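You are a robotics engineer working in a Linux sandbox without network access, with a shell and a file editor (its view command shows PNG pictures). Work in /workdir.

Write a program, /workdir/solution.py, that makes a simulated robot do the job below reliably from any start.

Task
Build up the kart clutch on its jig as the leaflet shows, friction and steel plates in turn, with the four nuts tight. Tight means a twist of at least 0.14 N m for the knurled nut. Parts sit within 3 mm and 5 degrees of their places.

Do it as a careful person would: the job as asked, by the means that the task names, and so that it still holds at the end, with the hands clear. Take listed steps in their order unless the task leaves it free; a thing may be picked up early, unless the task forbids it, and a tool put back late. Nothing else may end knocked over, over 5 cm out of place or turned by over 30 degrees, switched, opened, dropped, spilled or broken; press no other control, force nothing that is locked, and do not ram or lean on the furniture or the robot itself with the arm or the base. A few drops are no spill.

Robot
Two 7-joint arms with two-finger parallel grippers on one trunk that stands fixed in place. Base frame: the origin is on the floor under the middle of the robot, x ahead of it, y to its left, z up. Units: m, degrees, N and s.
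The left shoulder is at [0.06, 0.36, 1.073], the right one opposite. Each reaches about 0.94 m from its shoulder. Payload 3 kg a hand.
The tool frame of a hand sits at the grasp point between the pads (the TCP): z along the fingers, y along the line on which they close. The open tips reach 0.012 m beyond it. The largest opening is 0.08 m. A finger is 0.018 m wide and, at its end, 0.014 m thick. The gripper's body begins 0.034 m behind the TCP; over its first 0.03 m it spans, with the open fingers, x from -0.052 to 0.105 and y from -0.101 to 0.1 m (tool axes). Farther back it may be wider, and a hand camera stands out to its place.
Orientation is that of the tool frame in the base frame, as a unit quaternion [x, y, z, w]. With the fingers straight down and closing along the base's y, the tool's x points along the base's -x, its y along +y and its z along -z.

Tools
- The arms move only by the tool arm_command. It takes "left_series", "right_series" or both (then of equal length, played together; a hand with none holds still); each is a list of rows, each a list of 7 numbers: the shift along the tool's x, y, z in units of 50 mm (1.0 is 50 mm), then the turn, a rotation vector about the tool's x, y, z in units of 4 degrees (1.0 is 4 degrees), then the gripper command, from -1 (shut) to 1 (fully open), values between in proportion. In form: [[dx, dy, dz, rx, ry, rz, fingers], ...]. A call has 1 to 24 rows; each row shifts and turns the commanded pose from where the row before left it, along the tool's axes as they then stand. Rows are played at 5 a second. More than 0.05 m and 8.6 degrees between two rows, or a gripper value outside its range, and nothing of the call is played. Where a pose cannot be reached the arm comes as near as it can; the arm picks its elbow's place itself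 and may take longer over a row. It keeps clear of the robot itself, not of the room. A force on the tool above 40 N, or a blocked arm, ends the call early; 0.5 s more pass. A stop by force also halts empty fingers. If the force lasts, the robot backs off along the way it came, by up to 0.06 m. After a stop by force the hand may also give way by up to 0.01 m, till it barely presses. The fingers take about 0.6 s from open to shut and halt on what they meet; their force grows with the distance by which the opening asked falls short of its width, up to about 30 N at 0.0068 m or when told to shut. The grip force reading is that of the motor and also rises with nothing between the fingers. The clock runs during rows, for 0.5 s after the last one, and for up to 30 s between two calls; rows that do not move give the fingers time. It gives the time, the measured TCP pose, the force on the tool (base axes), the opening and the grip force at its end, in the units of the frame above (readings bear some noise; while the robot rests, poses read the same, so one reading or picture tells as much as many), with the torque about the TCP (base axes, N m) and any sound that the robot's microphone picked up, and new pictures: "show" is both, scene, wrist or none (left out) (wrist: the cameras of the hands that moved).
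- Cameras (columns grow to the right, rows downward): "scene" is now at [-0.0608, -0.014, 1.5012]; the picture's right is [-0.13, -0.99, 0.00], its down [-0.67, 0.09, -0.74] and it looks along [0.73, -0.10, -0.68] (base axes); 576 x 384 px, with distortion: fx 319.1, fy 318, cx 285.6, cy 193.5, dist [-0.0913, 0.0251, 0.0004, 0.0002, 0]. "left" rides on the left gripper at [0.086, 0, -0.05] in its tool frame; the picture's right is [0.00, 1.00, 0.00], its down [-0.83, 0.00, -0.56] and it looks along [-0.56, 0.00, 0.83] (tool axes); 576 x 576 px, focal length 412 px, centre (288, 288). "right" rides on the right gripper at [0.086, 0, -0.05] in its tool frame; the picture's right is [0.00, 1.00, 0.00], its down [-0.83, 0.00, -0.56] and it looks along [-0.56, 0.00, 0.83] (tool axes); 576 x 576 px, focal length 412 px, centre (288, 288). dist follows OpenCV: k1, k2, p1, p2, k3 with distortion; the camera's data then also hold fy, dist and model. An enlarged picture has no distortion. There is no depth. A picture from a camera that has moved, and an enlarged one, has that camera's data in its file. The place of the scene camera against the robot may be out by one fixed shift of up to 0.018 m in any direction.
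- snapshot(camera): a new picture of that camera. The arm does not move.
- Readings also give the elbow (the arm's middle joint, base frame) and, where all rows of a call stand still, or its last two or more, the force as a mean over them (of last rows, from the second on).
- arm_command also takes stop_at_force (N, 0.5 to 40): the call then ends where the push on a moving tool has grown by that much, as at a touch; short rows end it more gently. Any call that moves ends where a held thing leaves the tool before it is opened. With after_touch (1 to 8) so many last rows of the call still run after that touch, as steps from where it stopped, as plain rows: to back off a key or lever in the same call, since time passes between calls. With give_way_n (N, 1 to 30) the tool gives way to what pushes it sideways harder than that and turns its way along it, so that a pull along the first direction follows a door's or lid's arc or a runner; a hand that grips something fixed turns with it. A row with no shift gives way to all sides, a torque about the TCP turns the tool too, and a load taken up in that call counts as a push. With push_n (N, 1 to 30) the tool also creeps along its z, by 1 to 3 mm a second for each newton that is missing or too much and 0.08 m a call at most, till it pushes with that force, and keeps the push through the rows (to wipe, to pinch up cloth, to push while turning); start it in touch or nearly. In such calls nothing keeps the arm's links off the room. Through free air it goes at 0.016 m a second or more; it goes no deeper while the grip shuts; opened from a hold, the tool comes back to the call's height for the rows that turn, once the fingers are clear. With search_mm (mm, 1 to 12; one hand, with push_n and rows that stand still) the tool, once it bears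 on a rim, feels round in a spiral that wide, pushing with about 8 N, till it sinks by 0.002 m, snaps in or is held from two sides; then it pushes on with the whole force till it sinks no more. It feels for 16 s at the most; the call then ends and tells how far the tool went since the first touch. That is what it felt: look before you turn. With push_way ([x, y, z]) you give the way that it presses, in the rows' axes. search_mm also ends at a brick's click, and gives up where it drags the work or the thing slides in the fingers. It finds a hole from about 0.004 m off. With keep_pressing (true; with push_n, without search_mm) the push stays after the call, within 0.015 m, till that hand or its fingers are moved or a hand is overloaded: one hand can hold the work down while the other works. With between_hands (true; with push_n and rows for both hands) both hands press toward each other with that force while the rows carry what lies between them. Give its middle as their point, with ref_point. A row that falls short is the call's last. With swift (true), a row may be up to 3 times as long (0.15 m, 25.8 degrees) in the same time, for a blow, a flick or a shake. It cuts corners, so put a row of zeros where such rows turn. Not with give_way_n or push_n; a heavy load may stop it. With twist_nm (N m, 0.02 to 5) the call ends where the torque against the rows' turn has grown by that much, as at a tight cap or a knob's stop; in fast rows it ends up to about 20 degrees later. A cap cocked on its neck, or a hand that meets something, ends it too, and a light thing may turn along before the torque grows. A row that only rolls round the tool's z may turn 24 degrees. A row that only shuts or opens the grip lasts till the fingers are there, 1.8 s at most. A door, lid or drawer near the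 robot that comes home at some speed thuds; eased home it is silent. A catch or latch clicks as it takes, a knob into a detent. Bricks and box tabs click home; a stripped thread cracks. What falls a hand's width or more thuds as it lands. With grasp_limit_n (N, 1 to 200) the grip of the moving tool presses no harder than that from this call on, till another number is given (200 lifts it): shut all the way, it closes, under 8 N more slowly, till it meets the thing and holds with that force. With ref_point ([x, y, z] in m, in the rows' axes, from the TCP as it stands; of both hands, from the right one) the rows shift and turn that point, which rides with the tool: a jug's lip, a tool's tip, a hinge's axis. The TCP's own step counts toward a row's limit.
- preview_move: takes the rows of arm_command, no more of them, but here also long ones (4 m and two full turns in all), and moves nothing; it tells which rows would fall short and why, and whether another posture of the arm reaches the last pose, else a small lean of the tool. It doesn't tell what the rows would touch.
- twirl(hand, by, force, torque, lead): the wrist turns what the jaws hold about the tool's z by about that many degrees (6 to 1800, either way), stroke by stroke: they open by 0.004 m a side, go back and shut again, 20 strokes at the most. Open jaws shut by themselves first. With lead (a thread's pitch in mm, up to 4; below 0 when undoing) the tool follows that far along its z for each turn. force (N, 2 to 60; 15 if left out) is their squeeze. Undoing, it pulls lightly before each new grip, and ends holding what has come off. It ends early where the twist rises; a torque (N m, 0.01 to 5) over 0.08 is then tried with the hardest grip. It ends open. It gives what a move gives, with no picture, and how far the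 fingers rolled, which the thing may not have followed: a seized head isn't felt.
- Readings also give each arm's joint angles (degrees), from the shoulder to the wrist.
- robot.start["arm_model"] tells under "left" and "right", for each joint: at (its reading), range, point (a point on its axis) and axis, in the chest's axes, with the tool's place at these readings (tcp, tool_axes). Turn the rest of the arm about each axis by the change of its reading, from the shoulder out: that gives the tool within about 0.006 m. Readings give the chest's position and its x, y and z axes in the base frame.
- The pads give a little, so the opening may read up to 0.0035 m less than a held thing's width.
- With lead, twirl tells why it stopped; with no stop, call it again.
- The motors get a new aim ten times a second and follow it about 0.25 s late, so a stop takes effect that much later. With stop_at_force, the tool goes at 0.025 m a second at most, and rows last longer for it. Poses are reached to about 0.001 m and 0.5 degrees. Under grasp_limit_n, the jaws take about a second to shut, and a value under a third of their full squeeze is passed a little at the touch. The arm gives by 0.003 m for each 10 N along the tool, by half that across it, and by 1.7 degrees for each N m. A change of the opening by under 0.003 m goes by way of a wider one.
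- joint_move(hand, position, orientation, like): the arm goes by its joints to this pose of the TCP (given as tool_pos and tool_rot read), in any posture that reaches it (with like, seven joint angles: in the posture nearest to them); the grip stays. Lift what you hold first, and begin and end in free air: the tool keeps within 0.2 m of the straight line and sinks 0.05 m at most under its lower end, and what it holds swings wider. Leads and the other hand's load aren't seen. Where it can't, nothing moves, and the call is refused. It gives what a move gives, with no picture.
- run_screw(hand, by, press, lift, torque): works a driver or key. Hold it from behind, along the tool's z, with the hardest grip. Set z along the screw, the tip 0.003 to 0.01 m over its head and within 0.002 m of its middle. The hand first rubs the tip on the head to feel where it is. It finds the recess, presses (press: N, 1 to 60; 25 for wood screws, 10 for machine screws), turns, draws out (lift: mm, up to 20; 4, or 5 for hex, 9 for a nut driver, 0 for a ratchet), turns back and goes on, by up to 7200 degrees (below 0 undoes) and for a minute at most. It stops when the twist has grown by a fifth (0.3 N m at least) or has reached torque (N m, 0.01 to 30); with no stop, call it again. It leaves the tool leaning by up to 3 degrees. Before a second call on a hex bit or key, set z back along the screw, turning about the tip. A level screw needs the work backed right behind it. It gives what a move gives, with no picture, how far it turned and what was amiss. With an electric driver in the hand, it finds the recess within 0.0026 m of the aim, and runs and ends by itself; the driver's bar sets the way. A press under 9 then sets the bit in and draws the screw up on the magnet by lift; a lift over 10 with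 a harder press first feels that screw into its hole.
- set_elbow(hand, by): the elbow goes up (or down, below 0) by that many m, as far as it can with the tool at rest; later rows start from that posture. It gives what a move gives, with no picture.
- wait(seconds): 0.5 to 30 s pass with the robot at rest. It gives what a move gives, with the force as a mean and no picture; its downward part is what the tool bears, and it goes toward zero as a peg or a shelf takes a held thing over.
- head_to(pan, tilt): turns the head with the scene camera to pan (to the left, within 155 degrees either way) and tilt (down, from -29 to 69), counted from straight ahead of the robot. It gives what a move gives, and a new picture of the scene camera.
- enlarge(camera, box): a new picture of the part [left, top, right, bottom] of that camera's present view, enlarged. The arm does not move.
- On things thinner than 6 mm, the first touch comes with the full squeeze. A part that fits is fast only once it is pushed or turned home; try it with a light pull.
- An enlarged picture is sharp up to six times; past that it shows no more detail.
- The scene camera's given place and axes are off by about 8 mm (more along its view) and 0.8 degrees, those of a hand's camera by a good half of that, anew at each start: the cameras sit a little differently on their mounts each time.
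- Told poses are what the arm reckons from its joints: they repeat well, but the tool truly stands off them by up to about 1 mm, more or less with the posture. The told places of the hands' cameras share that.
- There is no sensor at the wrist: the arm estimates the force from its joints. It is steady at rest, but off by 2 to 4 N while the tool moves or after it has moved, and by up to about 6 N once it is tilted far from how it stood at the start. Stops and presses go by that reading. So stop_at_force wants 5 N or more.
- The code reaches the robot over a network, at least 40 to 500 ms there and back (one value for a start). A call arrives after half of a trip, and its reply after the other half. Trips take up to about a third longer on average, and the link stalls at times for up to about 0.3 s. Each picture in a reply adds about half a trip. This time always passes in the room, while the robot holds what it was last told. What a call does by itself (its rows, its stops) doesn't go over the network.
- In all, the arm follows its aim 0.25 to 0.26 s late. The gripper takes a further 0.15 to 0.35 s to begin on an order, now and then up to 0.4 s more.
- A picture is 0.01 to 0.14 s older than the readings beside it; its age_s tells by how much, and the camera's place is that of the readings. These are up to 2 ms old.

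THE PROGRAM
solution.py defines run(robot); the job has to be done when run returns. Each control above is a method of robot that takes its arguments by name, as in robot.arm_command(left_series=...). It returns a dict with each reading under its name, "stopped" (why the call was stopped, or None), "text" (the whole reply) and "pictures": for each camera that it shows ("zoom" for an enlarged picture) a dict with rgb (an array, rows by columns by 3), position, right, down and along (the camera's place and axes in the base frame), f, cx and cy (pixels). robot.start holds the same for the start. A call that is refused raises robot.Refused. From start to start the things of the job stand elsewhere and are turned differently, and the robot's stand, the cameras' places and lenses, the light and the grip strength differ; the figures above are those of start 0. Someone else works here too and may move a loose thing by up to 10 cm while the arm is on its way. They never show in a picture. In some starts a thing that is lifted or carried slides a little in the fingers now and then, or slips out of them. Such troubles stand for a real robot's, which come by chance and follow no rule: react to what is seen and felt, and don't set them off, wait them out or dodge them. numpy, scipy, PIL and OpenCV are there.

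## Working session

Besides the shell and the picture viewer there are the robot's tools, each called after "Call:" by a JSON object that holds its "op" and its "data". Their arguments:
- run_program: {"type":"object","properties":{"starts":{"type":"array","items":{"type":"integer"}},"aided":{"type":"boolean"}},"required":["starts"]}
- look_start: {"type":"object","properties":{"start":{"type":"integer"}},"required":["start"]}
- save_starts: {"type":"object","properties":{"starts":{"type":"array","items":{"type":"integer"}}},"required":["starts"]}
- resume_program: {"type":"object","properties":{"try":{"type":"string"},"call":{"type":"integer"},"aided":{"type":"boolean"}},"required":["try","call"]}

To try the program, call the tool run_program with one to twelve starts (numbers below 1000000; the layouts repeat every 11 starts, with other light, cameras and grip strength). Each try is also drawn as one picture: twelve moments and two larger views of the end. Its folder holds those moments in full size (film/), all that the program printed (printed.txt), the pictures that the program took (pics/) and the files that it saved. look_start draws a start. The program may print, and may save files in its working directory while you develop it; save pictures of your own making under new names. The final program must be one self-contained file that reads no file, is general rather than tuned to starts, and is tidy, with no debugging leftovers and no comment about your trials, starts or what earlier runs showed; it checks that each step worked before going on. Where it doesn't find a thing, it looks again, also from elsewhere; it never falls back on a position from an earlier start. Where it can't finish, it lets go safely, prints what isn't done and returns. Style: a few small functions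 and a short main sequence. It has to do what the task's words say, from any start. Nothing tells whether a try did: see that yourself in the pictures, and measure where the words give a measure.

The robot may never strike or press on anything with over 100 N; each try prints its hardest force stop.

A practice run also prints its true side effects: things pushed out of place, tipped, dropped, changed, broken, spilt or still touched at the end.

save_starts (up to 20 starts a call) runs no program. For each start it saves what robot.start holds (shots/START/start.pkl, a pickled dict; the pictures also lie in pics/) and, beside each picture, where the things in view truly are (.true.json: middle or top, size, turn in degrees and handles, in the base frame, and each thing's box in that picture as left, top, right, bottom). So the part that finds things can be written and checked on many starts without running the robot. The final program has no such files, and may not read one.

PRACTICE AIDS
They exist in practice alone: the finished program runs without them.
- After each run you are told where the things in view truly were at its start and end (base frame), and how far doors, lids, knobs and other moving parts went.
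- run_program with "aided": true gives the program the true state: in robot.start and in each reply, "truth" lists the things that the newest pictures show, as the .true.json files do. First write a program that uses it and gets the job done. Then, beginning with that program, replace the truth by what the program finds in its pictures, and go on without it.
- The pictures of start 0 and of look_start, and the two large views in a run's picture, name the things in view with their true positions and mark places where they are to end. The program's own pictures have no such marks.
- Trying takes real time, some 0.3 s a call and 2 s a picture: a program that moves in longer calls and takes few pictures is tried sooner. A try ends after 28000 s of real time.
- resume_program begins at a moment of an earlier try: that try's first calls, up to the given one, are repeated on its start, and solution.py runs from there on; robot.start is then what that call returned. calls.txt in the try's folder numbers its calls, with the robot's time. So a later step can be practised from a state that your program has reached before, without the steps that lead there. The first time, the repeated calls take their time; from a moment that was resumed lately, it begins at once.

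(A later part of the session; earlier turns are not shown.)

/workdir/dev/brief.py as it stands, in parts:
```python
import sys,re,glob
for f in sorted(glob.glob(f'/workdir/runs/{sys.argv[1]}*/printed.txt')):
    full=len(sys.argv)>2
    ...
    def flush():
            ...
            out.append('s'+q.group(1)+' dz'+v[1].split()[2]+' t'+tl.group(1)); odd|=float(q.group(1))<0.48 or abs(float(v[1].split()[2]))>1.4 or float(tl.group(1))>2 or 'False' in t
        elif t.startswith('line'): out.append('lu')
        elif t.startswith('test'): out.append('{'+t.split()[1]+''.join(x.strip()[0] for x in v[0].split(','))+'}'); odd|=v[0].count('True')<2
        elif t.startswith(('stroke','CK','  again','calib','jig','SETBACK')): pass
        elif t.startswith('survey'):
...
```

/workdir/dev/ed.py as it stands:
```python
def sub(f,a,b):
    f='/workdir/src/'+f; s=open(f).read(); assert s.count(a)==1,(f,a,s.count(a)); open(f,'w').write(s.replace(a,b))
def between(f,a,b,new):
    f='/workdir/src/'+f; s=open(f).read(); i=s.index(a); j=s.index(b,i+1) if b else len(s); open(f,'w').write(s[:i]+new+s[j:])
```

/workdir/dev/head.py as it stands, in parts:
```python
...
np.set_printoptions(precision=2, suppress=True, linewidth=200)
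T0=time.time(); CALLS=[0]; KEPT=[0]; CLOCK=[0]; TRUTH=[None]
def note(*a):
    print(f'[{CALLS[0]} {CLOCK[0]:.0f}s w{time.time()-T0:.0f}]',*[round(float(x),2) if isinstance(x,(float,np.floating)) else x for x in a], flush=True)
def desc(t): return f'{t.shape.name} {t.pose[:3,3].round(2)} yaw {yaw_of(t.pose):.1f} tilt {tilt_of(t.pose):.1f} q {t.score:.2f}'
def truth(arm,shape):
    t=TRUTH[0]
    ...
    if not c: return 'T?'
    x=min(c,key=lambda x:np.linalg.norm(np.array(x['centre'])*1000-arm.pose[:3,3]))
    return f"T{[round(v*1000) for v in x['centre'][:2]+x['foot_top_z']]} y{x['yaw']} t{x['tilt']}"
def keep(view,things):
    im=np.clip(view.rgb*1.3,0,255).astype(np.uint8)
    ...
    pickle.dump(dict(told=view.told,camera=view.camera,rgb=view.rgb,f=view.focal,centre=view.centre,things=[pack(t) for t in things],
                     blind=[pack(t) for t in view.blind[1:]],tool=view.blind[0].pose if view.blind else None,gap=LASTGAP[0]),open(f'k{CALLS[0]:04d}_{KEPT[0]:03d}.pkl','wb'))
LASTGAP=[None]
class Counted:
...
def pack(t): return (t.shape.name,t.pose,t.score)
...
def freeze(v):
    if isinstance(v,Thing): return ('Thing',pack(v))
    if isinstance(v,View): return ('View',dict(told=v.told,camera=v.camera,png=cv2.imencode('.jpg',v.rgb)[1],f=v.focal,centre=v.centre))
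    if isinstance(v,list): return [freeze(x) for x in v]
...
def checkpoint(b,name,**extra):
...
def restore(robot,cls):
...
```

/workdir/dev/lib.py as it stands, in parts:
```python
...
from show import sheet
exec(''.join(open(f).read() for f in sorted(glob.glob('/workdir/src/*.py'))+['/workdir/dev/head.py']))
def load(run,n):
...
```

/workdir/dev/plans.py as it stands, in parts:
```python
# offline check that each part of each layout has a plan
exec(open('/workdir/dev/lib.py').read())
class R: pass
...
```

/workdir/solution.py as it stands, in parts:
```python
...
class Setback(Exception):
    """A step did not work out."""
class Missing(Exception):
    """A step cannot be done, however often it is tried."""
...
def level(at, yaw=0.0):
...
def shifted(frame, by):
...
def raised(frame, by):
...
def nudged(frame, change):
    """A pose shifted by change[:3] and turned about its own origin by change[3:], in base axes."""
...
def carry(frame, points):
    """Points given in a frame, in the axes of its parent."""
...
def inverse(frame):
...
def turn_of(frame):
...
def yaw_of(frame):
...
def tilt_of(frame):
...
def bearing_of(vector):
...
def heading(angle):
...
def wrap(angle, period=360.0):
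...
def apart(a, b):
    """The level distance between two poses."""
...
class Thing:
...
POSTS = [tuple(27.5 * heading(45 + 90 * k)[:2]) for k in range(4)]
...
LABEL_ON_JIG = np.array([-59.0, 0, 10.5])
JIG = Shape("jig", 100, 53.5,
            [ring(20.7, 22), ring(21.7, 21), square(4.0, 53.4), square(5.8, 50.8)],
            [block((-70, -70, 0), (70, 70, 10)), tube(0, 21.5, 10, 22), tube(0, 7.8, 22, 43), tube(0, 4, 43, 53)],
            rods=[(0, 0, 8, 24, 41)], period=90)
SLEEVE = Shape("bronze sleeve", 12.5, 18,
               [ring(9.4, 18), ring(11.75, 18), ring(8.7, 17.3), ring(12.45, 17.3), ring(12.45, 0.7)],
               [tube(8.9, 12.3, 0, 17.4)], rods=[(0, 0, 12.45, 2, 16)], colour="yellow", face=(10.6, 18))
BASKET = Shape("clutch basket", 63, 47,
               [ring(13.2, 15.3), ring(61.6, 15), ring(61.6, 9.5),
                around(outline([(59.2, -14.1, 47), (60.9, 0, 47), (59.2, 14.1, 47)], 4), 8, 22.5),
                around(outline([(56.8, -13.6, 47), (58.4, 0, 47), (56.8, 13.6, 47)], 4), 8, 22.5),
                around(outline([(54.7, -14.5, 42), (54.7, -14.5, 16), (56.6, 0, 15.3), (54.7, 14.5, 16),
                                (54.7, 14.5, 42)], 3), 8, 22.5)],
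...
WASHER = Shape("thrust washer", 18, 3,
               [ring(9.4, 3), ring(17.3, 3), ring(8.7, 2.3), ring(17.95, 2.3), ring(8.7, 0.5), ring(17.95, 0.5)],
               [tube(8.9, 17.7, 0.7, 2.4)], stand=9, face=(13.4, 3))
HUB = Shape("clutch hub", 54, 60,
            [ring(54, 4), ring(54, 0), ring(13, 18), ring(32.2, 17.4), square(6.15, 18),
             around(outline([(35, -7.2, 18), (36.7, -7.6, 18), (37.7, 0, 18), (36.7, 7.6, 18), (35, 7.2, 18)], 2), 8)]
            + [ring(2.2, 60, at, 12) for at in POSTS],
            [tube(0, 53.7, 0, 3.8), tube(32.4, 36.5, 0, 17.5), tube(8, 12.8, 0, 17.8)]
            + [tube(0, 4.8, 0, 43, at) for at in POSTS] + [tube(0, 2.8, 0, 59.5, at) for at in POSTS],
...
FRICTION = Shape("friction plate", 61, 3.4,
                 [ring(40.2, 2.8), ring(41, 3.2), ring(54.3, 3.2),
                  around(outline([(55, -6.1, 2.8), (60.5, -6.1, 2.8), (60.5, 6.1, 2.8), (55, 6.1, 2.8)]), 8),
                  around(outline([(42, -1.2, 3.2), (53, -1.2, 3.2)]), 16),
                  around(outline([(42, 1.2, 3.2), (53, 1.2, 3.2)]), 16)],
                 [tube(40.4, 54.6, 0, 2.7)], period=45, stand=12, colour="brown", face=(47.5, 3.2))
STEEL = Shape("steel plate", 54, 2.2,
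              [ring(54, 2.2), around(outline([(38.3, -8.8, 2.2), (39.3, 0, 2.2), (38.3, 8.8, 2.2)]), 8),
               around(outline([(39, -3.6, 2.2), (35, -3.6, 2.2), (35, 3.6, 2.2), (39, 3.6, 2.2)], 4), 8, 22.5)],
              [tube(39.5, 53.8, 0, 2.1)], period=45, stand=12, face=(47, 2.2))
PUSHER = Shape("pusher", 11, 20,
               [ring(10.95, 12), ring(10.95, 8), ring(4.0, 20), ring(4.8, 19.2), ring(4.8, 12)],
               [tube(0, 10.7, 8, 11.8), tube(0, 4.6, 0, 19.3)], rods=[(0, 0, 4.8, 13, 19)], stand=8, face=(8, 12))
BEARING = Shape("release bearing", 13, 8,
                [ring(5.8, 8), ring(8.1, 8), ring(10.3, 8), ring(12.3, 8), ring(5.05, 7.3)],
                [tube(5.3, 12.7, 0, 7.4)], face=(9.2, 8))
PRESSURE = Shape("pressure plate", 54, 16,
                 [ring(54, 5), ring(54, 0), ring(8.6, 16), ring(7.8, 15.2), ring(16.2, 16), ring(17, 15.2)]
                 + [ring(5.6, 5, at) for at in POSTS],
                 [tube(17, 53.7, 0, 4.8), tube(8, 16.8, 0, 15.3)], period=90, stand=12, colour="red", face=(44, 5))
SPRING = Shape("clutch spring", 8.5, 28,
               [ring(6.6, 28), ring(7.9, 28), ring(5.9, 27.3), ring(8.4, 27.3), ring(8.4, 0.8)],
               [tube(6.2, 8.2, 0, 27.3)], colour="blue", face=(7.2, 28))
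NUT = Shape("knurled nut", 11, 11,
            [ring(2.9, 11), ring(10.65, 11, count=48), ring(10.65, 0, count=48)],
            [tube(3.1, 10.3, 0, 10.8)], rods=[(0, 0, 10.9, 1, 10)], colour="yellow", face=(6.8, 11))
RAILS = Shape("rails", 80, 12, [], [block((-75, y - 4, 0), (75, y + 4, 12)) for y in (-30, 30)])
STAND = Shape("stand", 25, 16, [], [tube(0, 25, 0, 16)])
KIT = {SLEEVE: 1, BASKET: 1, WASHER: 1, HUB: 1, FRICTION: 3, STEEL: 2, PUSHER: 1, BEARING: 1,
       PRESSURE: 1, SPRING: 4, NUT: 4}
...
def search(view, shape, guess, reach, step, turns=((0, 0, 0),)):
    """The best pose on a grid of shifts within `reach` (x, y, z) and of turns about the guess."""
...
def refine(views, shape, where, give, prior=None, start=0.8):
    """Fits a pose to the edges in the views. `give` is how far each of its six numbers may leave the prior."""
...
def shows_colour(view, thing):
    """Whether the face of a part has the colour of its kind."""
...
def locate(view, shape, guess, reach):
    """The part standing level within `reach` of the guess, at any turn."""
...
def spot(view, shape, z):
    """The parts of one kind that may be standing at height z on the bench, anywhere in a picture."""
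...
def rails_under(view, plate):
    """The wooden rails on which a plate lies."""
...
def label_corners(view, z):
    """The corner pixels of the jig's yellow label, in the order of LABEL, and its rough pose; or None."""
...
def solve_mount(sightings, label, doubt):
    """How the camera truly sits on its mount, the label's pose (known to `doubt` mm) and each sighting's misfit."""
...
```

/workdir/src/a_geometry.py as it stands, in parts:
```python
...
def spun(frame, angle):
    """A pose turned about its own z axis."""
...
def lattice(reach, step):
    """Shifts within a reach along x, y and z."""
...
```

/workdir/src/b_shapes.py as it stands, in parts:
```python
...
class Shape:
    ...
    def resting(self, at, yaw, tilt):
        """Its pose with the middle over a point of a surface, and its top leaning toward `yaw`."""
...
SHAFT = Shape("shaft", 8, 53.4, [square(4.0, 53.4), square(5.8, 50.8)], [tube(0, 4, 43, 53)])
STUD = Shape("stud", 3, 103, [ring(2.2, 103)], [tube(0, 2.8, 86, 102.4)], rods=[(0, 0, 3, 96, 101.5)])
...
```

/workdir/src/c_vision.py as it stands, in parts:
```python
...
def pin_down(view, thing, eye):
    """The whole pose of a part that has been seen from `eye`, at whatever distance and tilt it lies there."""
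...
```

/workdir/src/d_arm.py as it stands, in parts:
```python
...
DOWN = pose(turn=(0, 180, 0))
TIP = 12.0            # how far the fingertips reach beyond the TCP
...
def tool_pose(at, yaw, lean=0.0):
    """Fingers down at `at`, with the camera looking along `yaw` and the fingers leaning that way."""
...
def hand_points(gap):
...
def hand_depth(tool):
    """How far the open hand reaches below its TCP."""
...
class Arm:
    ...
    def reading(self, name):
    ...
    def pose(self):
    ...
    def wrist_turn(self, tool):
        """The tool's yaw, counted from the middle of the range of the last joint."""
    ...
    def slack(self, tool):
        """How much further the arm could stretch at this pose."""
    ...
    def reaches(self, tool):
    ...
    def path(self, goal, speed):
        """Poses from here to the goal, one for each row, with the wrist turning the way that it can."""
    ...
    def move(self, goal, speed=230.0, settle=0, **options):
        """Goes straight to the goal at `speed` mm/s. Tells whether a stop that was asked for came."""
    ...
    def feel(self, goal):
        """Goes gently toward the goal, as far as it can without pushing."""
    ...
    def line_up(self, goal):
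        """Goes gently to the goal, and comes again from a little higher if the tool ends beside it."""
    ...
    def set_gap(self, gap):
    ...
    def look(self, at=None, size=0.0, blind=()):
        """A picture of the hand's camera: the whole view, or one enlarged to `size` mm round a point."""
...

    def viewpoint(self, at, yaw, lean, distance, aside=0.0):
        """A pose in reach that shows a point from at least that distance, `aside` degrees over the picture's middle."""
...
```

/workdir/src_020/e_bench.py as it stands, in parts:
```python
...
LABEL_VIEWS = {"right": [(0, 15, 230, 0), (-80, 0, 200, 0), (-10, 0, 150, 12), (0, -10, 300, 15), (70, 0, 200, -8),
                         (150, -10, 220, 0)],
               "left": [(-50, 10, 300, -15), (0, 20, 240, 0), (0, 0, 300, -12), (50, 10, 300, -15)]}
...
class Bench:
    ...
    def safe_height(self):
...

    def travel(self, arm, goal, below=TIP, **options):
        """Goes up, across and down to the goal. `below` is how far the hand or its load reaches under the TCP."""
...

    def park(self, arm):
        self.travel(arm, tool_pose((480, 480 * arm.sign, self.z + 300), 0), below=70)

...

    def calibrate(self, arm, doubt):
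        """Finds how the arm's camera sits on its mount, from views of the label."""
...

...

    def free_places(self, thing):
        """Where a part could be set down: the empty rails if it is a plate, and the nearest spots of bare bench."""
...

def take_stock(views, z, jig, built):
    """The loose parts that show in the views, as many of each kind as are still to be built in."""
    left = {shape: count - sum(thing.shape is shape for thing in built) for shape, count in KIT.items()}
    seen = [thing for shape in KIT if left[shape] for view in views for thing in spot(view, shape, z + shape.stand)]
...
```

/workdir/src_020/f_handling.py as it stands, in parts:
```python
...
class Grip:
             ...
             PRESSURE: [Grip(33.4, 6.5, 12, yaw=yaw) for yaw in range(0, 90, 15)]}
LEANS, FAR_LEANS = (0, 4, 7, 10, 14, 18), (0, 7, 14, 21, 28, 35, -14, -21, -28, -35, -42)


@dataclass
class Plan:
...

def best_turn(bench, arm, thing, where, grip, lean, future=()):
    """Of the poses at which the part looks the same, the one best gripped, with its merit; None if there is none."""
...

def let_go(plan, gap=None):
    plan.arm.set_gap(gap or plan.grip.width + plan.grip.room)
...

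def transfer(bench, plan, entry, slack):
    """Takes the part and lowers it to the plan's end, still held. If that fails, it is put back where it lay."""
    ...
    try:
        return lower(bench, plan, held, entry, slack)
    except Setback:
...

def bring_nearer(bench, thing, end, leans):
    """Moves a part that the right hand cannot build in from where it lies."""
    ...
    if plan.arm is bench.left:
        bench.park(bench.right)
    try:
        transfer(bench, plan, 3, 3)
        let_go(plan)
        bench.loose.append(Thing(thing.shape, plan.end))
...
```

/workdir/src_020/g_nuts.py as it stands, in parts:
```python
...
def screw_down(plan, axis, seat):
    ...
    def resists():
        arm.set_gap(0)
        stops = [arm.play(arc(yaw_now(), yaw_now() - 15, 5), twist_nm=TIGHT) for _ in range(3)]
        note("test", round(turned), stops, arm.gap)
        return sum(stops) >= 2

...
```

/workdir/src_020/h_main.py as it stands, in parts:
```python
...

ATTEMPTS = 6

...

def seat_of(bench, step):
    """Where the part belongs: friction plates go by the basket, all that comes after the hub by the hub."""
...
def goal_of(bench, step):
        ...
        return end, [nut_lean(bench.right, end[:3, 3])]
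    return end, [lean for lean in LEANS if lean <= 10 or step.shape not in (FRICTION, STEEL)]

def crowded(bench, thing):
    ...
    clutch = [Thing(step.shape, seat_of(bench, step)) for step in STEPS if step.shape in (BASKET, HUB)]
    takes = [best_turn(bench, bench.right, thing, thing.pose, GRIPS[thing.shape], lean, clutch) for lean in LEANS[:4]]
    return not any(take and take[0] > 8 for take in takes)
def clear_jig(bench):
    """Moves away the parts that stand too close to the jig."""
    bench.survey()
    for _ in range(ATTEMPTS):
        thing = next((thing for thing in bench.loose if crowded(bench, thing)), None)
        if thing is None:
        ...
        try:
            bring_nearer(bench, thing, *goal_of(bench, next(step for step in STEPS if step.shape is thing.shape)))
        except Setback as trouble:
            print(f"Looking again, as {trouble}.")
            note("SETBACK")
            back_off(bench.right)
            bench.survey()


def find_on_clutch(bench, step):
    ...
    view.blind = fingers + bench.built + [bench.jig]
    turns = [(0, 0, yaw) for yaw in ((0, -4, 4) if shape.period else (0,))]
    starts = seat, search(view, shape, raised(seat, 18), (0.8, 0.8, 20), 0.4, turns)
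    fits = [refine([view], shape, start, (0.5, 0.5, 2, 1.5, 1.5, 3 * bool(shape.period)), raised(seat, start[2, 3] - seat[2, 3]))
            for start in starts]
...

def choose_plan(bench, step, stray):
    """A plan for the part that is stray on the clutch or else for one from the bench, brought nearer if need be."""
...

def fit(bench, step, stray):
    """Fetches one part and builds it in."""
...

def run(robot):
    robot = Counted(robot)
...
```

```bash
cd /workdir && cat > /tmp/e.py <<'E'
import sys; sys.path.insert(0,'/workdir/dev')
from ed import *
sub('d_arm.py','''    def viewpoint(self, at, yaw, lean, distance, aside=0.0):''','''    def close_up(self, thing, margin, blind=()):
        return self.look(thing.middle, 2.3 * thing.shape.radius + thing.shape.height / 2 + margin, blind)

    def viewpoint(self, at, yaw, lean, distance, aside=0.0):''')
between('e_bench.py','''    def travel(''','''    def park(''','''    def travel(self, arm, goal, below=0.0, **options):
        """Goes up, across and down to the goal. `below` is how far a load reaches under the TCP."""
        here = arm.pose
        high = self.safe_height() + max(below, hand_depth(here), hand_depth(goal))
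        if high > here[2, 3] + 3:
            arm.move(raised(here, high - here[2, 3]), 150)
        if high > goal[2, 3] + 3:
            arm.move(raised(goal, high - goal[2, 3]))
        arm.move(goal, 230 if goal[2, 3] > high - 3 else 120, **options)

''')
between('e_bench.py','''    def calibrate(''','''    def free_places(''','''    def sight_label(self, arm):
        """Views of the label from all round, each with the pixels of its corners."""
        at, sightings = self.label[:3, 3], []
        for extra in (0, 60):
            for yaw, lean, distance, aside in LABEL_VIEWS[arm.side]:
                tool = arm.viewpoint(at, yaw, lean, distance + extra, aside)
                if tool is not None:
                    arm.move(tool, settle=2)
                    view = arm.look(at, 125)
                    found = label_corners(view, at[2])
                    sightings += [(view, found[0])] if found else []
            if len(sightings) >= len(LABEL_VIEWS[arm.side]) - 1 and np.median(solve_mount(sightings, self.label, 30)[2]) < 0.3:
                return sightings
        raise Setback(f"the {arm.side} camera could not be calibrated")

    def feel_height(self, jig):
        """The height of the bench, from a light touch on top of the jig's shaft."""
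        arm, touch = self.right, tool_pose(carry(jig, (0, 6, SHAFT.height + TIP)), 0)
        arm.asked_gap = 0
        arm.move(raised(touch, 30))
        arm.move(raised(touch, 6), 60, settle=2)
        felt = arm.feel(raised(touch, -7))
        z = arm.pose[2, 3] - TIP - SHAFT.height
        note("felt", felt, z, jig[2, 3], arm.force)
        arm.move(raised(touch, 30), 100)
        arm.asked_gap = 80
        return z if felt and abs(z - jig[2, 3]) < 4 else jig[2, 3]

    def measure_jig(self):
        """Calibrates the right camera and finds the jig's shaft."""
        arm, views = self.right, []
        self.label = self.find_label()
        sightings = self.sight_label(arm)
        arm.mount, self.label, _ = solve_mount(sightings, self.label, 30)
        self.z = self.feel_height(self.label @ pose(-LABEL_ON_JIG))
        self.label[2, 3] = self.z + LABEL_ON_JIG[2]
        arm.mount, self.label, misfit = solve_mount(sightings, self.label, (30, 30, 0.05))
        note("calibration", arm.mount[:3, 3], turn_of(arm.mount), self.label[:3, 3], yaw_of(self.label), misfit)
        guess = self.label @ pose(-LABEL_ON_JIG)
        for yaw in (60, 0):
            arm.move(tool_pose(carry(guess, (-10, 0, 110)), yaw), settle=2)
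            views.append(arm.look(carry(guess, (0, 0, 35)), 70))
        found = search(views[-1], JIG, [guess], lattice((4, 4, 0), 0.5), 0.5)
        self.jig = refine(views, JIG, found, (9, 9, 0.3, 0, 0, 0.2))
        note("jig", self.jig.pose[:3, 3], yaw_of(self.jig.pose), self.jig.score, guess[:3, 3])
        if self.jig.score < 0.35:
            raise Setback("the jig's shaft was not found")

    def calibrate_left(self):
        self.park(self.right)
        self.left.mount = solve_mount(self.sight_label(self.left), self.label, 1.0)[0]
        self.park(self.left)

    def lacks(self, shape):
        return sum(thing.shape is shape for thing in self.loose + self.built) < KIT[shape]

    def survey(self, wanted=None, stations=STATIONS[0], strays=()):
        """Looks over the bench and lists the loose parts. A wanted kind is also sought fallen over or on the jig."""
        self.right.asked_gap, self.views = 80, []
        for x, y, yaw, lean in stations:
            self.travel(self.right, tool_pose((*self.jig.pose[:2, 3] + (x, y), self.z + 260), yaw, lean), settle=1)
            self.views.append(self.right.look(blind=self.built))
        known, self.loose = self.loose, list(strays)
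        self.take_stock([(shape, [level((0, 0, self.z + shape.stand))]) for shape in KIT if self.lacks(shape)], known, 0.8)
        if wanted and self.lacks(wanted):
            rests = [[level((0, 0, self.z + height))] for height in (0, 15, 38, 62, 90)]
            fallen = [wanted.resting((0, 0, self.z + 3), yaw, wanted.topples) for yaw in range(0, 360, 15)]
            rests += {0: [], 90: [fallen[:12]]}.get(wanted.topples, [fallen])
            self.take_stock([(wanted, poses) for poses in rests], known, 0.2)
        note("survey", len(self.loose) + len(self.built), [(t.shape.name[-6:], *t.pose[:2, 3].round().astype(int).tolist(), round(float(t.score), 2)) for t in self.loose])

    def take_stock(self, sought, known, spacing):
        """Lists what the views show of the kinds sought. A part that lies where none was known is first looked at closely."""
        seen = [(thing, view) for shape, rests in sought for view in self.views for thing in spot(view, shape, rests, self.jig)]
        keep_survey(self, seen)
        refuted = []
        for thing, view in sorted(seen, key=lambda entry: -entry[0].score - 0.15 * (entry[0].shape.radius > 50)):
            shape = thing.shape
            same = [other for other in known if other.shape is shape and apart(other.pose, thing.pose) < 4]
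            if thing.score < 0.25 or not self.lacks(shape) or any(other in self.loose for other in same):
                continue
            if same:
                self.loose.append(same[0])
            elif self.has_room(thing, spacing) and all(other.shape is not shape or apart(other.pose, thing.pose) > 4 for other in refuted):
                sure = thing if thing.score > 0.5 and not self.stands else self.examine(thing, view.eye)
                self.loose += [sure] if sure and self.has_room(sure, spacing) else []
                refuted.append(thing)

    def has_room(self, thing, spacing):
        """Whether no part that is listed already could account for this one."""
        radius = thing.shape.radius
        return (all(apart(thing.pose, other.pose) > spacing * (radius + other.shape.radius) for other in self.loose)
                and all(np.linalg.norm(thing.pose[:3, 3] - other.pose[:3, 3]) > 5 for other in self.built)
                and (spacing < 0.5 or apart(thing.pose, self.jig.pose) > 80))

    def examine(self, thing, eye):
        """The part with its whole pose, from a close look; None if it is not there."""
        arm, distance = self.right, 1.2 * (self.safe_height() + 70 - thing.middle[2]) + thing.shape.radius
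        for yaw, lean in ((0, 0), (45, 10)):
            tool = arm.viewpoint(thing.middle, yaw, lean, distance)
            if tool is not None:
                self.travel(arm, tool, settle=2)
                view = arm.close_up(thing, 35, self.built)
                found = pin_down(view, thing, eye)
                keep(view, [found], guess=pack(thing), eye=eye); note("examined", desc(found), found.pose[:3, 3] - thing.pose[:3, 3], shows_colour(view, found), truth(arm, thing.shape, found))
                if found.score > 0.45 and shows_colour(view, found):
                    return found
                if found.score < 0.3:
                    break
        return None

    def note_stands(self):
        """Lists what the parts are laid out on."""
        for thing in self.loose:
            if thing.shape.stand:
                small = Thing(STAND, level((*thing.pose[:2, 3], self.z)))
                self.stands.append(rails_under(self.view_of(thing.pose), thing) if thing.shape.radius > 50 else small)

    def view_of(self, where):
        return min(self.views, key=lambda view: apart(view.camera, where))

    def find(self, shape):
        """The loose parts of that kind, or only one that lies on the jig. Looks again, from elsewhere, if none is known."""
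        for stations in (None, *STATIONS):
            if stations:
                self.survey(shape, stations)
            things = sorted((thing for thing in self.loose if thing.shape is shape),
                            key=lambda thing: apart(thing.pose, self.jig.pose))
            if things and apart(things[0].pose, self.jig.pose) < 65 + shape.radius:
                return things[:1]
            if things:
                return sorted(things, key=lambda thing: np.linalg.norm(thing.pose[:2, 3] - self.right.shoulder[:2]))
        raise Missing(f"no {shape.name} was found")

''')
between('e_bench.py','''

def take_stock(views''',None,'\n')

# ---- handling
between('f_handling.py','def best_turn(','def let_go(','''def merit_of(bench, arm, thing, where, grip, lean, future=()):
    """How well the hand gets at a part in this pose; None if it does not."""
    tool, hand = where @ grip.tool(lean), hand_points(grip.width + max(grip.room, 0))
    points = carry(raised(tool, 2), hand)
    lowest, body = points[:, 2].min() - 2 - bench.z, points[hand[:, 2] < -25, 2].min() - bench.z
    if not arm.reaches(tool) or lowest < -4 or body < (16 if tilt_of(where) < 3 else 6):
        return None
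    room = clearance(points, [other for other in (*bench.loose, *bench.built, bench.jig, *future) if other is not thing])
    soft = clearance(points, [stand for stand in bench.stands if stand.shape is RAILS or apart(stand.pose, where) > 30])
    comfort = min(arm.slack(tool), 20) / 6 - abs(arm.wrist_turn(tool) - 47 * arm.sign) / 120 - abs(tool[2, 1]) * 10
    return min(room, 6) + min(soft, 3) + 2 * min(lowest, 0) + comfort if room > 1 else None


def best_of(poses, *grasp):
    """The pose that is best gripped, with its merit; None if there is none."""
    bench, arm, thing, *rest = grasp
    options = [(merit_of(bench, arm, thing, where, *rest), where) for where in poses]
    return max((option for option in options if option[0] is not None), key=lambda option: option[0], default=None)


def alike(shape, where):
    """The poses at which a part looks the same."""
    start = where if shape.period or tilt_of(where) < 1 else spun(where, bearing_of(-where[2, :2]))
    return [spun(start, angle) for angle in np.arange(0, 360, shape.period or 15)]


def make_plan(bench, arms, things, end, grips, leans, start=None):
    """The best way of taking one of the parts to the end pose, from where it lies or from `start`; or None."""
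    plans = []
    for arm, thing, grip, lean in itertools.product(arms, things, grips, leans):
        take = best_of(alike(thing.shape, thing.pose if start is None else start), bench, arm, thing, grip, lean)
        put = take and best_of(alike(thing.shape, end), bench, arm, thing, grip, lean)
        if put:
            merit = take[0] + put[0] - abs(lean) / (5 if grip.tip > 0 else 1.5)
            plans.append(Plan(arm, thing, grip, lean, take[1], put[1], merit))
    return max(plans, key=lambda plan: plan.merit, default=None)


def holds(arm):
    """Whether something keeps the fingers from going all the way."""
    return 2.5 < arm.gap < 76 and abs(arm.gap - arm.asked_gap) > 2.5


def hover(bench, plan):
    """Goes over the part and corrects the plan's start by a last look at it."""
    arm, shape = plan.arm, plan.thing.shape
    tool = plan.start @ plan.grip.tool(plan.lean)
    tops = [thing.middle[2] + thing.shape.height / 2 for thing in bench.loose]
    arm.asked_gap = min(2 * shape.radius + 25, 80)
    height = max(max(tops) + 8, plan.thing.middle[2] + shape.height / 2 + 30) + hand_depth(tool)
    bench.travel(arm, raised(tool, height - tool[2, 3]), settle=2)
    view = arm.close_up(plan.thing, 16, bench.built)
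    found = locate(view, shape, plan.start, 6)
    keep(view, [found]); note("hover", desc(found), found.pose[:3, 3] - plan.start[:3, 3], truth(arm, shape))
    if found.score < 0.42:
        raise Setback(f"the {shape.name} is not where it was")
    turn = yaw_of(inverse(found.pose) @ plan.start)
    plan.start = spun(found.pose, turn - (wrap(turn, shape.period) if shape.period else 0))


def pick(bench, plan):
    """Grips the part. Returns its pose in the tool frame."""
    arm, shape, grip = plan.arm, plan.thing.shape, plan.grip
    note("PICK", shape.name, arm.side, "lean", plan.lean, "merit", plan.merit, "yaws", *[round(yaw_of(w @ grip.tool(plan.lean) @ DOWN)) for w in (plan.start, plan.end)], "tilt", tilt_of(plan.start))
    try:
        hover(bench, plan)
    finally:
        bench.loose.remove(plan.thing)
    tool = plan.start @ grip.tool(plan.lean)
    up = (0, 0, 1) - tool[2, 1] * tool[:3, 1]
    arm.asked_gap = grip.width + grip.room
    arm.line_up(shifted(tool, up * (shape.height - grip.tip + 3 + shape.radius * heading(tilt_of(plan.start))[1])))
    arm.feel(tool)
    if arm.pose[2, 3] > tool[2, 3] + 3.5:
        raise Setback(f"the fingers met something beside the {shape.name}")
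    arm.set_gap(0 if grip.room > 0 else 80)
    note("shut", arm.gap, arm.reading("gripper_force"), arm.pose[:3, 3] - tool[:3, 3], arm.force)
    if abs(arm.gap - grip.width) > (2.5 if grip.room > 0 else 5):
        arm.set_gap(grip.width + grip.room)
        raise Setback(f"the fingers missed the {shape.name}")
    held = inverse(arm.pose) @ plan.start
    held[1, 3] = inverse(grip.tool(plan.lean))[1, 3]
    return held


def look_in_hand(plan, held):
    """A picture of the part in the fingers, where it may have slid or tipped, and the part as it shows there."""
    arm, shape, guess = plan.arm, plan.thing.shape, plan.arm.pose @ held
    if not holds(arm):
        raise Setback(f"the {shape.name} slipped out of the fingers")
    view, fits = arm.close_up(Thing(shape, guess), 22), []
    for tip in (0, -4, 4, -9, 9, -15, 15):
        prior = nudged(guess, np.r_[0, 0, 0, tip * arm.pose[:3, 1]])
        found = search(view, shape, [prior], lattice((0.6, 0.6, 8), 0.3), 0.3)
        fits.append(refine([view], shape, found, (0.9, 0.9, 2.5, 2, 2, 2 * bool(shape.period)), prior, 0.6))
        if fits[0].score > 0.52:
            break
    seen = max(fits, key=lambda fit: fit.score + 0.04 * (fit is fits[0]))
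    keep(view, [seen]); note("in hand", desc(seen), seen.pose[:3, 3] - guess[:3, 3], turn_of(seen.pose @ inverse(guess)), truth(arm, shape))
    if seen.score < 0.33:
        raise Setback(f"the {shape.name} sits badly in the fingers")
    return view, seen


def aim(bench, view, end, guide):
    """The end pose, set right by where the shaft or stud under it shows in the picture."""
    guess = level((*end[:2, 3], bench.z), yaw_of(bench.jig.pose))
    found = search(view, guide, [guess], lattice((2.2, 2.2, 0), 0.25), 0.25)
    found = refine([view], guide, found, (0.8, 0.8, 0.35, 0, 0, 0), guess, 0.5)
    note("aim", guide.name, found.score, found.pose[:3, 3] - guess[:3, 3])
    return shifted(end, (found.pose[:3, 3] - guess[:3, 3]) * (found.score > 0.4))


def bring_over(bench, plan, held, where):
    tool = where @ inverse(held)
    bench.travel(plan.arm, raised(tool, bench.safe_height() - where[2, 3]), tool[2, 3] - where[2, 3], settle=2)


def lower(bench, plan, held, entry, slack, guide):
    """Carries the part over and lowers it to within `slack` of the end pose. `entry` is where it must be in line."""
    arm = plan.arm
    for offset in OFFSETS:
        bring_over(bench, plan, held, plan.end)
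        view, seen = look_in_hand(plan, held)
        held = inverse(arm.pose) @ seen.pose
        view.blind += [seen]
        tool = shifted(aim(bench, view, plan.end, guide) if guide else plan.end, offset) @ inverse(held)
        arm.line_up(raised(tool, entry + 2))
        arm.feel(raised(tool, -0.5))
        note("lowered", arm.pose[:3, 3] - tool[:3, 3], arm.force)
        if arm.pose[2, 3] < tool[2, 3] + slack and holds(arm):
            return held
    raise Setback(f"the {plan.thing.shape.name} did not go into its place")


''')
sub('f_handling.py','''-35, -42)
''','''-35, -42)
OFFSETS = [(0, 0, 0), (0, 0, 0), (-0.7, 0, 0), (0.7, 0, 0), (0, 0.7, 0), (0, -0.7, 0)]  # of the tries at lowering a part
RIGHTING_LEAN = 50    # between the fingers and the axis of a part that is to be stood up
''')
sub('f_handling.py','def transfer(bench, plan, entry, slack):','def transfer(bench, plan, entry, slack, guide=None):')
sub('f_handling.py','return lower(bench, plan, held, entry, slack)','return lower(bench, plan, held, entry, slack, guide)')
between('f_handling.py','def bring_nearer(',None,'''def righting_plan(bench, thing):
    """A way to take a part that lies on its side and to set it down so steeply that it falls on its end; or None."""
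    shape, axis, middle = thing.shape, bearing_of(thing.pose[:2, 2]), thing.shape.height / 2
    grip = Grip(GRIPS[shape].width, middle - 1.2 - 0.84 * shape.radius, middle)
    starts = [shape.resting(thing.middle - (0, 0, shape.radius), yaw, 90) for yaw in (axis, axis + 180)]
    tilt = 0.7 * bearing_of((middle, shape.radius))
    ends = [shape.resting(place[:3, 3], yaw, tilt) for place in bench.free_places(thing)[1][:12] for yaw in (-60, 0, 60)]
    for arm in (bench.right, bench.left):
        take, put = (best_of(poses, bench, arm, thing, grip, RIGHTING_LEAN) for poses in (starts, ends))
        if take and put:
            return Plan(arm, thing, grip, RIGHTING_LEAN, take[1], put[1], take[0] + put[0])
    return None


def rearrange(bench, thing, end, leans):
    """Stands up or brings nearer a part that the right hand cannot build in from how it lies."""
    fallen = tilt_of(thing.pose) > 65
    plan = righting_plan(bench, thing) if fallen else relay_plan(bench, thing, end, leans)
    if not plan:
        raise Setback(f"the {thing.shape.name} is out of reach")
    if plan.arm is bench.left:
        bench.park(bench.right)
    try:
        transfer(bench, plan, 3, 3)
        let_go(plan)
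    finally:
        if plan.arm is bench.left:
            bench.park(bench.left)
    if fallen:
        bench.survey(thing.shape)
    else:
        bench.loose.append(Thing(thing.shape, plan.end))

''')
# ---- nuts
sub('g_nuts.py','''        arm.set_gap(0)
''','''        arm.set_gap(0)
        if abs(arm.gap - plan.grip.width) > 2.5:
            raise Setback("a nut has left its stud")
''')
# ---- main
between('h_main.py','ATTEMPTS = 6','def seat_of','''ATTEMPTS = 8


@dataclass
class Step:
    """A part and its place on the jig. Heights are those of its underside over the bench."""
    shape: Shape
    seat: float
    entry: float           # where it has to be in line
    release: float = 0.0   # where the hand stops lowering it, if that is not its seat
    slack: float = 4.5     # from how much higher it still finds its way by itself
    guide: Shape = None    # what it goes over, if that shows beside the held part
    at: tuple = (0, 0)


STEPS = [Step(SLEEVE, 22, 54, slack=20, guide=SHAFT), Step(BASKET, 22, 54), Step(WASHER, 40, 54, slack=12, guide=SHAFT),
         Step(HUB, 43, 54),
         *(Step(shape, seat, 69, 63.5) for shape, seat in zip([FRICTION, STEEL] * 3, (46.9, 50.2, 52.5, 55.7, 58.1))),
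         Step(PUSHER, 52.8, 61), Step(BEARING, 65, 73), Step(PRESSURE, 61.4, 88),
         *(Step(SPRING, 66.4, 88, guide=STUD, at=POSTS[k]) for k in (0, 3, 1, 2)),
         *(Step(NUT, 93.8, 103, 93.8 + THREAD, 1.3, STUD, POSTS[k]) for k in (0, 2, 3, 1))]


''')
sub('h_main.py','''    return end, [lean for lean in LEANS if lean <= 10 or step.shape not in (FRICTION, STEEL)]''','''    return end, LEANS[1:4] if step.shape in (FRICTION, STEEL) else LEANS''')
sub('h_main.py','''    takes = [best_turn(bench, bench.right, thing, thing.pose, GRIPS[thing.shape], lean, clutch) for lean in LEANS[:4]]''',
'''    takes = [best_of(alike(thing.shape, thing.pose), bench, bench.right, thing, GRIPS[thing.shape], lean, clutch)
             for lean in LEANS[:4]]''')
sub('h_main.py','''    bench.survey()
    for _ in range(ATTEMPTS):
        thing = next''','''    for _ in range(ATTEMPTS):
        thing = next''')
sub('h_main.py','bring_nearer(bench, thing, *goal','rearrange(bench, thing, *goal')
sub('h_main.py','''            back_off(bench.right)
            bench.survey()
''','''            back_off(bench.right)
            bench.survey(thing.shape)
''')
sub('h_main.py','''    turns = [(0, 0, yaw) for yaw in ((0, -4, 4) if shape.period else (0,))]
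    starts = seat, search(view, shape, raised(seat, 18), (0.8, 0.8, 20), 0.4, turns)
''','''    turned = [spun(raised(seat, 18), angle) for angle in ((0, -4, 4) if shape.period else (0,))]
    starts = seat, search(view, shape, turned, lattice((0.8, 0.8, 20), 0.4), 0.4)
''')
between('h_main.py','def choose_plan(','def fit(','''def choose_plan(bench, step):
    """A plan for a part of this step, which is first stood up or brought nearer if need be."""
    end, leans = goal_of(bench, step)
    for _ in range(4):
        things = bench.find(step.shape)
        upright = [thing for thing in things if tilt_of(thing.pose) <= 65]
        plan = make_plan(bench, [bench.right], upright, end, [GRIPS[step.shape]], leans)
        if plan:
            return plan
        rearrange(bench, things[0], end, leans)
    raise Setback(f"the {step.shape.name} is out of reach")


''')
between('h_main.py','def fit(','def run(','''def fit(bench, step):
    """Fetches one part and builds it in."""
    plan, is_nut = choose_plan(bench, step), step.shape is NUT
    if is_nut and apart(plan.start, plan.end) < 2 and plan.start[2, 3] < plan.end[2, 3] + step.slack:
        held = pick(bench, plan)
    else:
        held = transfer(bench, plan, bench.z + step.entry - plan.end[2, 3], step.slack, step.guide)
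    if is_nut:
        screw_down(plan, (plan.arm.pose @ held)[:3, 3], bench.z + step.seat)
    let_go(plan, NUT_GAP if is_nut else None)


def build_in(bench, step):
    """Fits a part and checks it. After a setback it looks where the part has got to and goes on from there."""
    for _ in range(ATTEMPTS):
        finished = step.shape is not NUT
        try:
            fit(bench, step)
            finished, found = True, find_on_clutch(bench, step)
            if not is_seated(bench, step, found):
                raise Setback(f"the {step.shape.name} does not show in its seat")
        except Setback as trouble:
            print(f"Looking again, as {trouble}.")
            note("SETBACK", trouble)
            back_off(bench.right)
            found = look_again(bench, step)
        if finished and is_seated(bench, step, found):
            return bench.built.append(found)
        bench.survey(step.shape, strays=[found] if found else [])
    raise Setback(f"the {step.shape.name} could not be built in")


''')
sub('h_main.py','''        bench.park(bench.right)
        bench.calibrate(bench.left, 1.0)
        bench.park(bench.left)
        clear_jig(bench)''','''        bench.calibrate_left()
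        bench.survey()
        bench.note_stands()
        clear_jig(bench)''')
sub('h_main.py','''            note("SETBACK")
''','''            note("SETBACK", trouble)
''')
E
python3 /tmp/e.py && cat > /tmp/e2.py <<'E'
f='/workdir/dev/head.py'; s=open(f).read()
s=s.replace("for x in a], flush=True)","for x in a], flush=True, file=LOG[0] or LOG.__setitem__(0,open('log.txt','w')) or LOG[0])")
s=s.replace("TRUTH=[None]\n","TRUTH=[None]; LOG=[None]\n")
s=s.replace("def truth(arm,shape):","def truth(arm,shape,near=None):").replace("*1000-arm.pose[:3,3]))","*1000-(near or arm).pose[:3,3]))")
s=s.replace("def keep(view,things):","def keep_survey(b,seen):\n    if len(b.stands): pickle.dump(dict(views=[freeze(v) for v in b.views],seen=[pack(t) for t,v in seen],truth=TRUTH[0]),open(f's{CALLS[0]:04d}.pkl','wb'))\ndef keep(view,things,**extra):")
s=s.replace("gap=LASTGAP[0])","gap=LASTGAP[0],truth=TRUTH[0],**extra)")
s=s.replace("png=cv2.imencode('.jpg',v.rgb)[1]","png=cv2.imencode('.jpg',v.rgb,[1,92])[1]")
open(f,'w').write(s)
f='/workdir/dev/brief.py'; s=open(f).read()
s=s.replace("/printed.txt","/log.txt").replace("'calib','jig','SETBACK')","'calib','jig')").replace("        elif t.startswith('line')","""        elif t.startswith('aim'): out.append('A'+t.split()[2]+'('+','.join(v[0].split())+')'); odd|=float(t.split()[2])<0.4
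        elif t.startswith('examined'): out.append('\\n    X '+re.sub(r' +',' ',t[9:])); odd=True
        elif t.startswith('SETBACK'): out.append('<<'+t[8:70]+'>>'); odd=True
        elif t.startswith('line')""")
s=s.replace("    flush()\n","    flush()\n",1) 
s=s.rstrip('\n')+"\n    print('  ',open(f[:-7]+'printed.txt').read().strip().split('\\n')[-1][:160] if glob.glob(f[:-7]+'printed.txt') else '')\n"
open(f,'w').write(s)
E
python3 /tmp/e2.py; cat dev/plans.py; dev/mk.sh /dev/null; python3 -m pyflakes solution.py 2>/dev/null | head
```

```text
# offline check that each part of each layout has a plan
exec(open('/workdir/dev/lib.py').read())
class R: pass
byname={s.name:s for s in KIT}
def colour_share(view,colour,at,circle):
    p=at+ring(*circle,count=12)[:,:3]
    ok=(p[:,0]>570)&(p[:,0]<1000)&(p[:,1]>-660)&(p[:,1]<320)
    for t in b.loose+b.stands+[b.jig]:
        ok&=t.distance(p+(0,0,t.pose[2,3]-740+1))>0
    return [ok.mean()]
for s in map(int,sys.argv[1:]):
    r=R(); r.start=pickle.load(open(f'/workdir/shots/{s}/start.pkl','rb')); b=Bench(r); b.z=740; b.jig=Thing(JIG,level((835,-170,740)))
    b.views=[View(r.start['pictures']['right'])]
    for c in ('scene','right','left'):
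        for t in json.load(open(f'/workdir/shots/{s}/pics/000_{c}.true.json'))['things']:
            if t['name'] in byname:
                sh=byname[t['name']]; p=level((*np.array(t['centre'][:2])*1000,740+sh.stand),t['yaw'])
                if all(apart(p,o.pose)>5 for o in b.loose):
                    b.loose.append(Thing(sh,p))
                    if sh.stand: b.stands.append(Thing(RAILS,level((*p[:2,3],740),t['yaw'])) if sh.radius>50 else Thing(STAND,level((*p[:2,3],740))))
    out=[]; t0=time.time()
    def bring_nearer(b,th,end,leans):
        q=relay_plan(b,th,end,leans)
        if not q: out.append(f'<{th.shape.name} NONE>'); b.loose.remove(th); return
        out.append(f'<{th.shape.name[:9]} {q.arm.side[0]}{q.lean}/{q.merit:.0f} d{apart(q.start,q.end):.0f}>'); th.pose=q.end
    b.survey=lambda *a:None
    for k in range(4): b.loose.append(Thing(NUT,level((600,-80-60*k,740))))
    clear_jig(b); out.append('|')
    for step in STEPS:
        shape=step.shape; end,leans=goal_of(b,step)
        for _ in range(2):
            p=make_plan(b,[b.right],b.find(shape),end,[GRIPS[shape]],leans)
            if p: break
            bring_nearer(b,b.find(shape)[0],end,leans)
        out.append(f"{shape.name.split()[-1 if shape.name[-2:]!='te' else 0][:4]}"+(f'{p.lean}/{p.merit:.0f}' if p else 'NONE')); b.loose.remove(p.thing if p else b.find(shape)[0])
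        b.built.append(Thing(shape,seat_of(b,step)))
    print(s,' '.join(out),round(time.time()-t0),flush=True)
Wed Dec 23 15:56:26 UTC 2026
```

```bash
cd /workdir && cat > /tmp/e.py <<'E'
import sys; sys.path.insert(0,'/workdir/dev')
from ed import *
sub('e_bench.py','''if self.lacks(shape)], known, 0.8)''','''if self.lacks(shape)],
                        known, 0.8, 0.5 if wanted is None else 1)''')
sub('e_bench.py','''for poses in rests], known, 0.2)''','''for poses in rests], known, 0.2, 1)''')
sub('e_bench.py','''    def take_stock(self, sought, known, spacing):
        """Lists what the views show of the kinds sought. A part that lies where none was known is first looked at closely."""''','''    def take_stock(self, sought, known, spacing, trust):
        """Lists what the views show of the kinds sought. A new part that scores under `trust` is first looked at closely."""''')
sub('e_bench.py','thing.score > 0.5 and not self.stands else','thing.score > trust else')
E
python3 /tmp/e.py; sed -i 's/bring_nearer/rearrange/g' dev/plans.py; (python3 dev/plans.py 0 1 2 3 4 5 > /tmp/p1.txt 2>&1 & python3 dev/plans.py 6 7 8 9 10 > /tmp/p2.txt 2>&1; wait); cat /tmp/p1.txt /tmp/p2.txt
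```

```text
0 | slee7/23 bask0/24 wash4/19 <clutch hu r-35/13 d117> hub7/21 fric4/18 stee4/18 <friction  l0/24 d161> fric4/18 stee4/18 <friction  l7/19 d206> fric4/18 push4/21 bear7/22 <pressure  l-35/13 d207> pres7/23 spri14/21 spri10/21 spri4/23 spri0/24 nut12/22 nut0/25 nut10/22 nut0/24 10
1 <release b r0/25 d48> | slee7/21 bask0/24 wash4/19 hub18/17 fric4/18 stee4/18 <friction  l0/24 d160> fric4/18 stee4/18 <friction  l7/18 d204> fric4/18 push4/20 bear4/22 <pressure  l28/18 d165> pres7/23 spri14/21 spri10/21 spri4/23 spri0/24 nut12/22 nut0/25 nut10/22 nut0/24 13
2 <clutch sp r0/25 d77> | slee7/23 bask0/24 wash4/19 <clutch hu r-21/17 d107> hub7/21 fric4/18 stee4/18 fric10/9 stee4/18 <friction  l7/19 d234> fric4/18 push4/21 bear4/18 <pressure  l28/17 d208> pres7/23 spri14/21 spri10/21 spri4/23 spri0/24 nut12/22 nut0/25 nut10/22 nut0/24 13
3 <release b r7/23 d55> | <bronze sl r21/16 d150> slee7/23 bask0/24 wash4/19 hub18/19 fric4/18 stee4/18 fric10/12 stee4/18 <friction  l0/24 d241> fric4/18 push4/21 bear4/22 <pressure  l21/20 d168> pres7/23 spri14/21 spri10/21 spri4/23 spri0/24 nut12/22 nut0/25 nut10/22 nut0/24 14
4 | slee7/23 bask0/24 wash4/18 hub7/21 fric4/18 stee4/18 <friction  l0/24 d160> fric4/18 stee4/18 <friction  l14/12 d217> fric4/18 push7/20 bear4/21 <pressure  l-35/13 d157> pres7/23 spri14/21 spri10/21 spri4/23 spri0/24 nut12/22 nut0/25 nut10/22 nut0/24 9
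5 <release b r0/25 d64> | slee7/23 bask0/24 wash4/19 hub7/21 fric4/18 stee4/18 <friction  l0/24 d160> fric4/18 stee4/18 <friction  l7/18 d168> fric4/18 push4/21 bear4/22 <pressure  r28/16 d208> pres7/23 spri14/21 spri10/21 spri4/23 spri0/24 nut12/22 nut0/25 nut10/22 nut0/24 13
6 <clutch sp r0/25 d69> | slee7/23 bask0/24 wash4/19 hub10/20 fric4/18 stee4/18 fric10/10 stee4/18 <friction  l7/18 d239> fric4/18 push4/21 bear4/22 <pressure  l28/19 d200> pres7/23 spri14/21 spri10/21 spri4/23 spri0/24 nut12/22 nut0/25 nut10/22 nut0/23 13
7 <release b r0/21 d63> | slee7/23 bask0/24 wash4/19 hub18/16 fric4/18 stee4/18 <friction  l0/24 d161> fric4/18 stee4/18 <friction  l7/19 d194> fric4/18 push4/21 bear4/22 <pressure  r28/17 d200> pres7/23 spri14/21 spri10/21 spri4/23 spri0/24 nut12/22 nut0/25 nut10/22 nut0/24 13
8 | slee7/23 bask0/24 wash4/19 hub7/21 fric4/18 stee4/18 fric7/15 stee4/18 <friction  l0/21 d224> fric4/18 push7/20 bear4/22 <pressure  l21/20 d157> pres7/23 spri14/21 spri10/21 spri4/23 spri0/24 nut12/22 nut0/25 nut10/22 nut0/24 9
9 <release b r0/19 d85> | slee7/23 bask0/24 wash4/19 hub7/21 fric4/18 stee4/18 fric7/13 stee4/18 <friction  l0/21 d215> fric4/18 push7/20 bear4/22 <pressure  l-35/14 d191> pres7/23 spri14/21 spri10/21 spri4/23 spri14/21 nut12/22 nut0/25 nut10/22 nut0/24 12
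10 <release b r0/24 d92> | slee7/22 bask0/24 wash4/19 <clutch hu r-14/19 d112> hub7/21 fric4/18 stee4/18 fric7/13 stee4/18 <friction  l0/21 d216> fric4/18 push4/21 bear4/22 pres18/18 spri14/21 spri10/21 spri4/23 spri0/24 nut12/22 nut0/25 nut10/22 nut0/23 12
```

```bash
cd /workdir && cat > dev/mk2.py <<'E'
# usage: mk2.py tail.py run:ck[:call[:param]] ...   builds solution.py with several checkpoints, chosen by the clock
import sys,glob,base64,pickle,py_compile,os
src=''.join(open(f).read() for f in sorted(glob.glob('/workdir/src/*.py'))+['/workdir/dev/head.py',sys.argv[1]])
states=[]
for a in sys.argv[2:]:
    run,ck,*rest=a.split(':'); raw=open(f'/workdir/runs/{run}/ck_{ck}.pkl','rb').read()
    call=int(rest[0]) if rest and rest[0] else pickle.loads(raw)['calls']
    clock=[float(l.split()[1]) for l in open(f'/workdir/runs/{run}/calls.txt') if l.split()[0]==str(call)][0]
    states.append((clock,call,rest[1] if len(rest)>1 else '',base64.b64encode(raw).decode())); print(run,'call',call,'clock',clock)
src+=f'\nSTATES={states!r}\n'+'''
def resume(robot):
    global STATE
    clock,call,param,STATE=min(STATES,key=lambda s:abs(s[0]-robot.start['clock']))
    robot=Counted(robot); b,_=restore(robot,Bench); CALLS[0]=call; TRUTH[0]=robot.start.get('truth')
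    return b,param
'''
open('/workdir/solution.py','w').write(src); py_compile.compile('/workdir/solution.py',doraise=True)
E
cat > dev/t_steps.py <<'E'

def run(robot):
    bench,param=resume(robot)
    try:
        for step in STEPS[len(bench.built):int(param)]:
            build_in(bench, step)
            checkpoint(bench, str(len(bench.built)))
        print('steps done')
    except (Setback, Missing) as trouble:
        print('Stopped',trouble)
E
python3 dev/mk2.py dev/t_steps.py 020_start15:2:97:3 020_start18:2:106:3
```

```text
020_start15 call 97 clock 242.4
020_start18 call 106 clock 238.6
```

Call:
{"op": "resume_program", "data": {"try": "020_start15", "call": 97, "aided": true}}

```text
start 15: the program ran to its end; ended at 323 s after 35 calls; force stops 0; side effects: none; picture: runs/021_start15/film.png
truly, at the start (base frame, m): bronze sleeve middle [0.727, -0.073, 0.749], turned -102.0 degrees; clutch basket middle [0.847, -0.317, 0.763], turned -107.0 degrees; thrust washer middle [0.72, -0.24, 0.75], turned -90.0 degrees; clutch hub middle [0.832, -0.515, 0.77], turned -59.0 degrees; friction plate middle [0.722, 0.057, 0.754], turned -81.0 degrees; steel plate middle [0.664, -0.374, 0.753], turned -87.0 degrees; friction plate middle [0.697, 0.215, 0.754], turned -81.0 degrees; steel plate middle [0.671, -0.534, 0.753], turned -87.0 degrees; friction plate middle [0.881, 0.205, 0.754], turned -91.0 degrees; pusher middle [0.735, -0.133, 0.758], turned -86.0 degrees; release bearing middle [0.713, -0.185, 0.744], turned -92.0 degrees; pressure plate middle [0.879, 0.045, 0.76], turned -91.0 degrees; clutch spring middle [0.677, -0.08, 0.754], turned -81.0 degrees; clutch spring middle [0.671, -0.152, 0.754], turned -67.0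 degrees; clutch spring middle [0.651, -0.19, 0.754], turned -80.0 degrees; clutch spring middle [0.658, -0.253, 0.754], turned -82.0 degrees
truly, at the end (base frame, m): bronze sleeve middle [0.835, -0.17, 0.771], turned -132.0 degrees; clutch basket middle [0.836, -0.171, 0.785], turned -89.0 degrees; thrust washer middle [0.835, -0.17, 0.781], turned -63.0 degrees; friction plate middle [0.722, 0.057, 0.754], turned -81.0 degrees; steel plate middle [0.664, -0.374, 0.753], turned -87.0 degrees; friction plate middle [0.697, 0.215, 0.754], turned -81.0 degrees; steel plate middle [0.671, -0.534, 0.753], turned -87.0 degrees; friction plate middle [0.881, 0.205, 0.754], turned -91.0 degrees; pusher middle [0.735, -0.133, 0.758], turned -86.0 degrees; release bearing middle [0.713, -0.185, 0.744], turned -92.0 degrees; pressure plate middle [0.879, 0.045, 0.76], turned -91.0 degrees; clutch spring middle [0.677, -0.08, 0.754], turned -81.0 degrees; clutch spring middle [0.671, -0.152, 0.754], turned -67.0 degrees; clutch spring middle [0.651, -0.19, 0.754], turned -80.0 degrees; clutch spring middle [0.658, -0.253, 0.754], turned -82.0 degrees; knurled nut middle [0.59, -0.048, 0.745], turned -98.0 degrees
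Looking again, as the thrust washer is not where it was.
steps done
```

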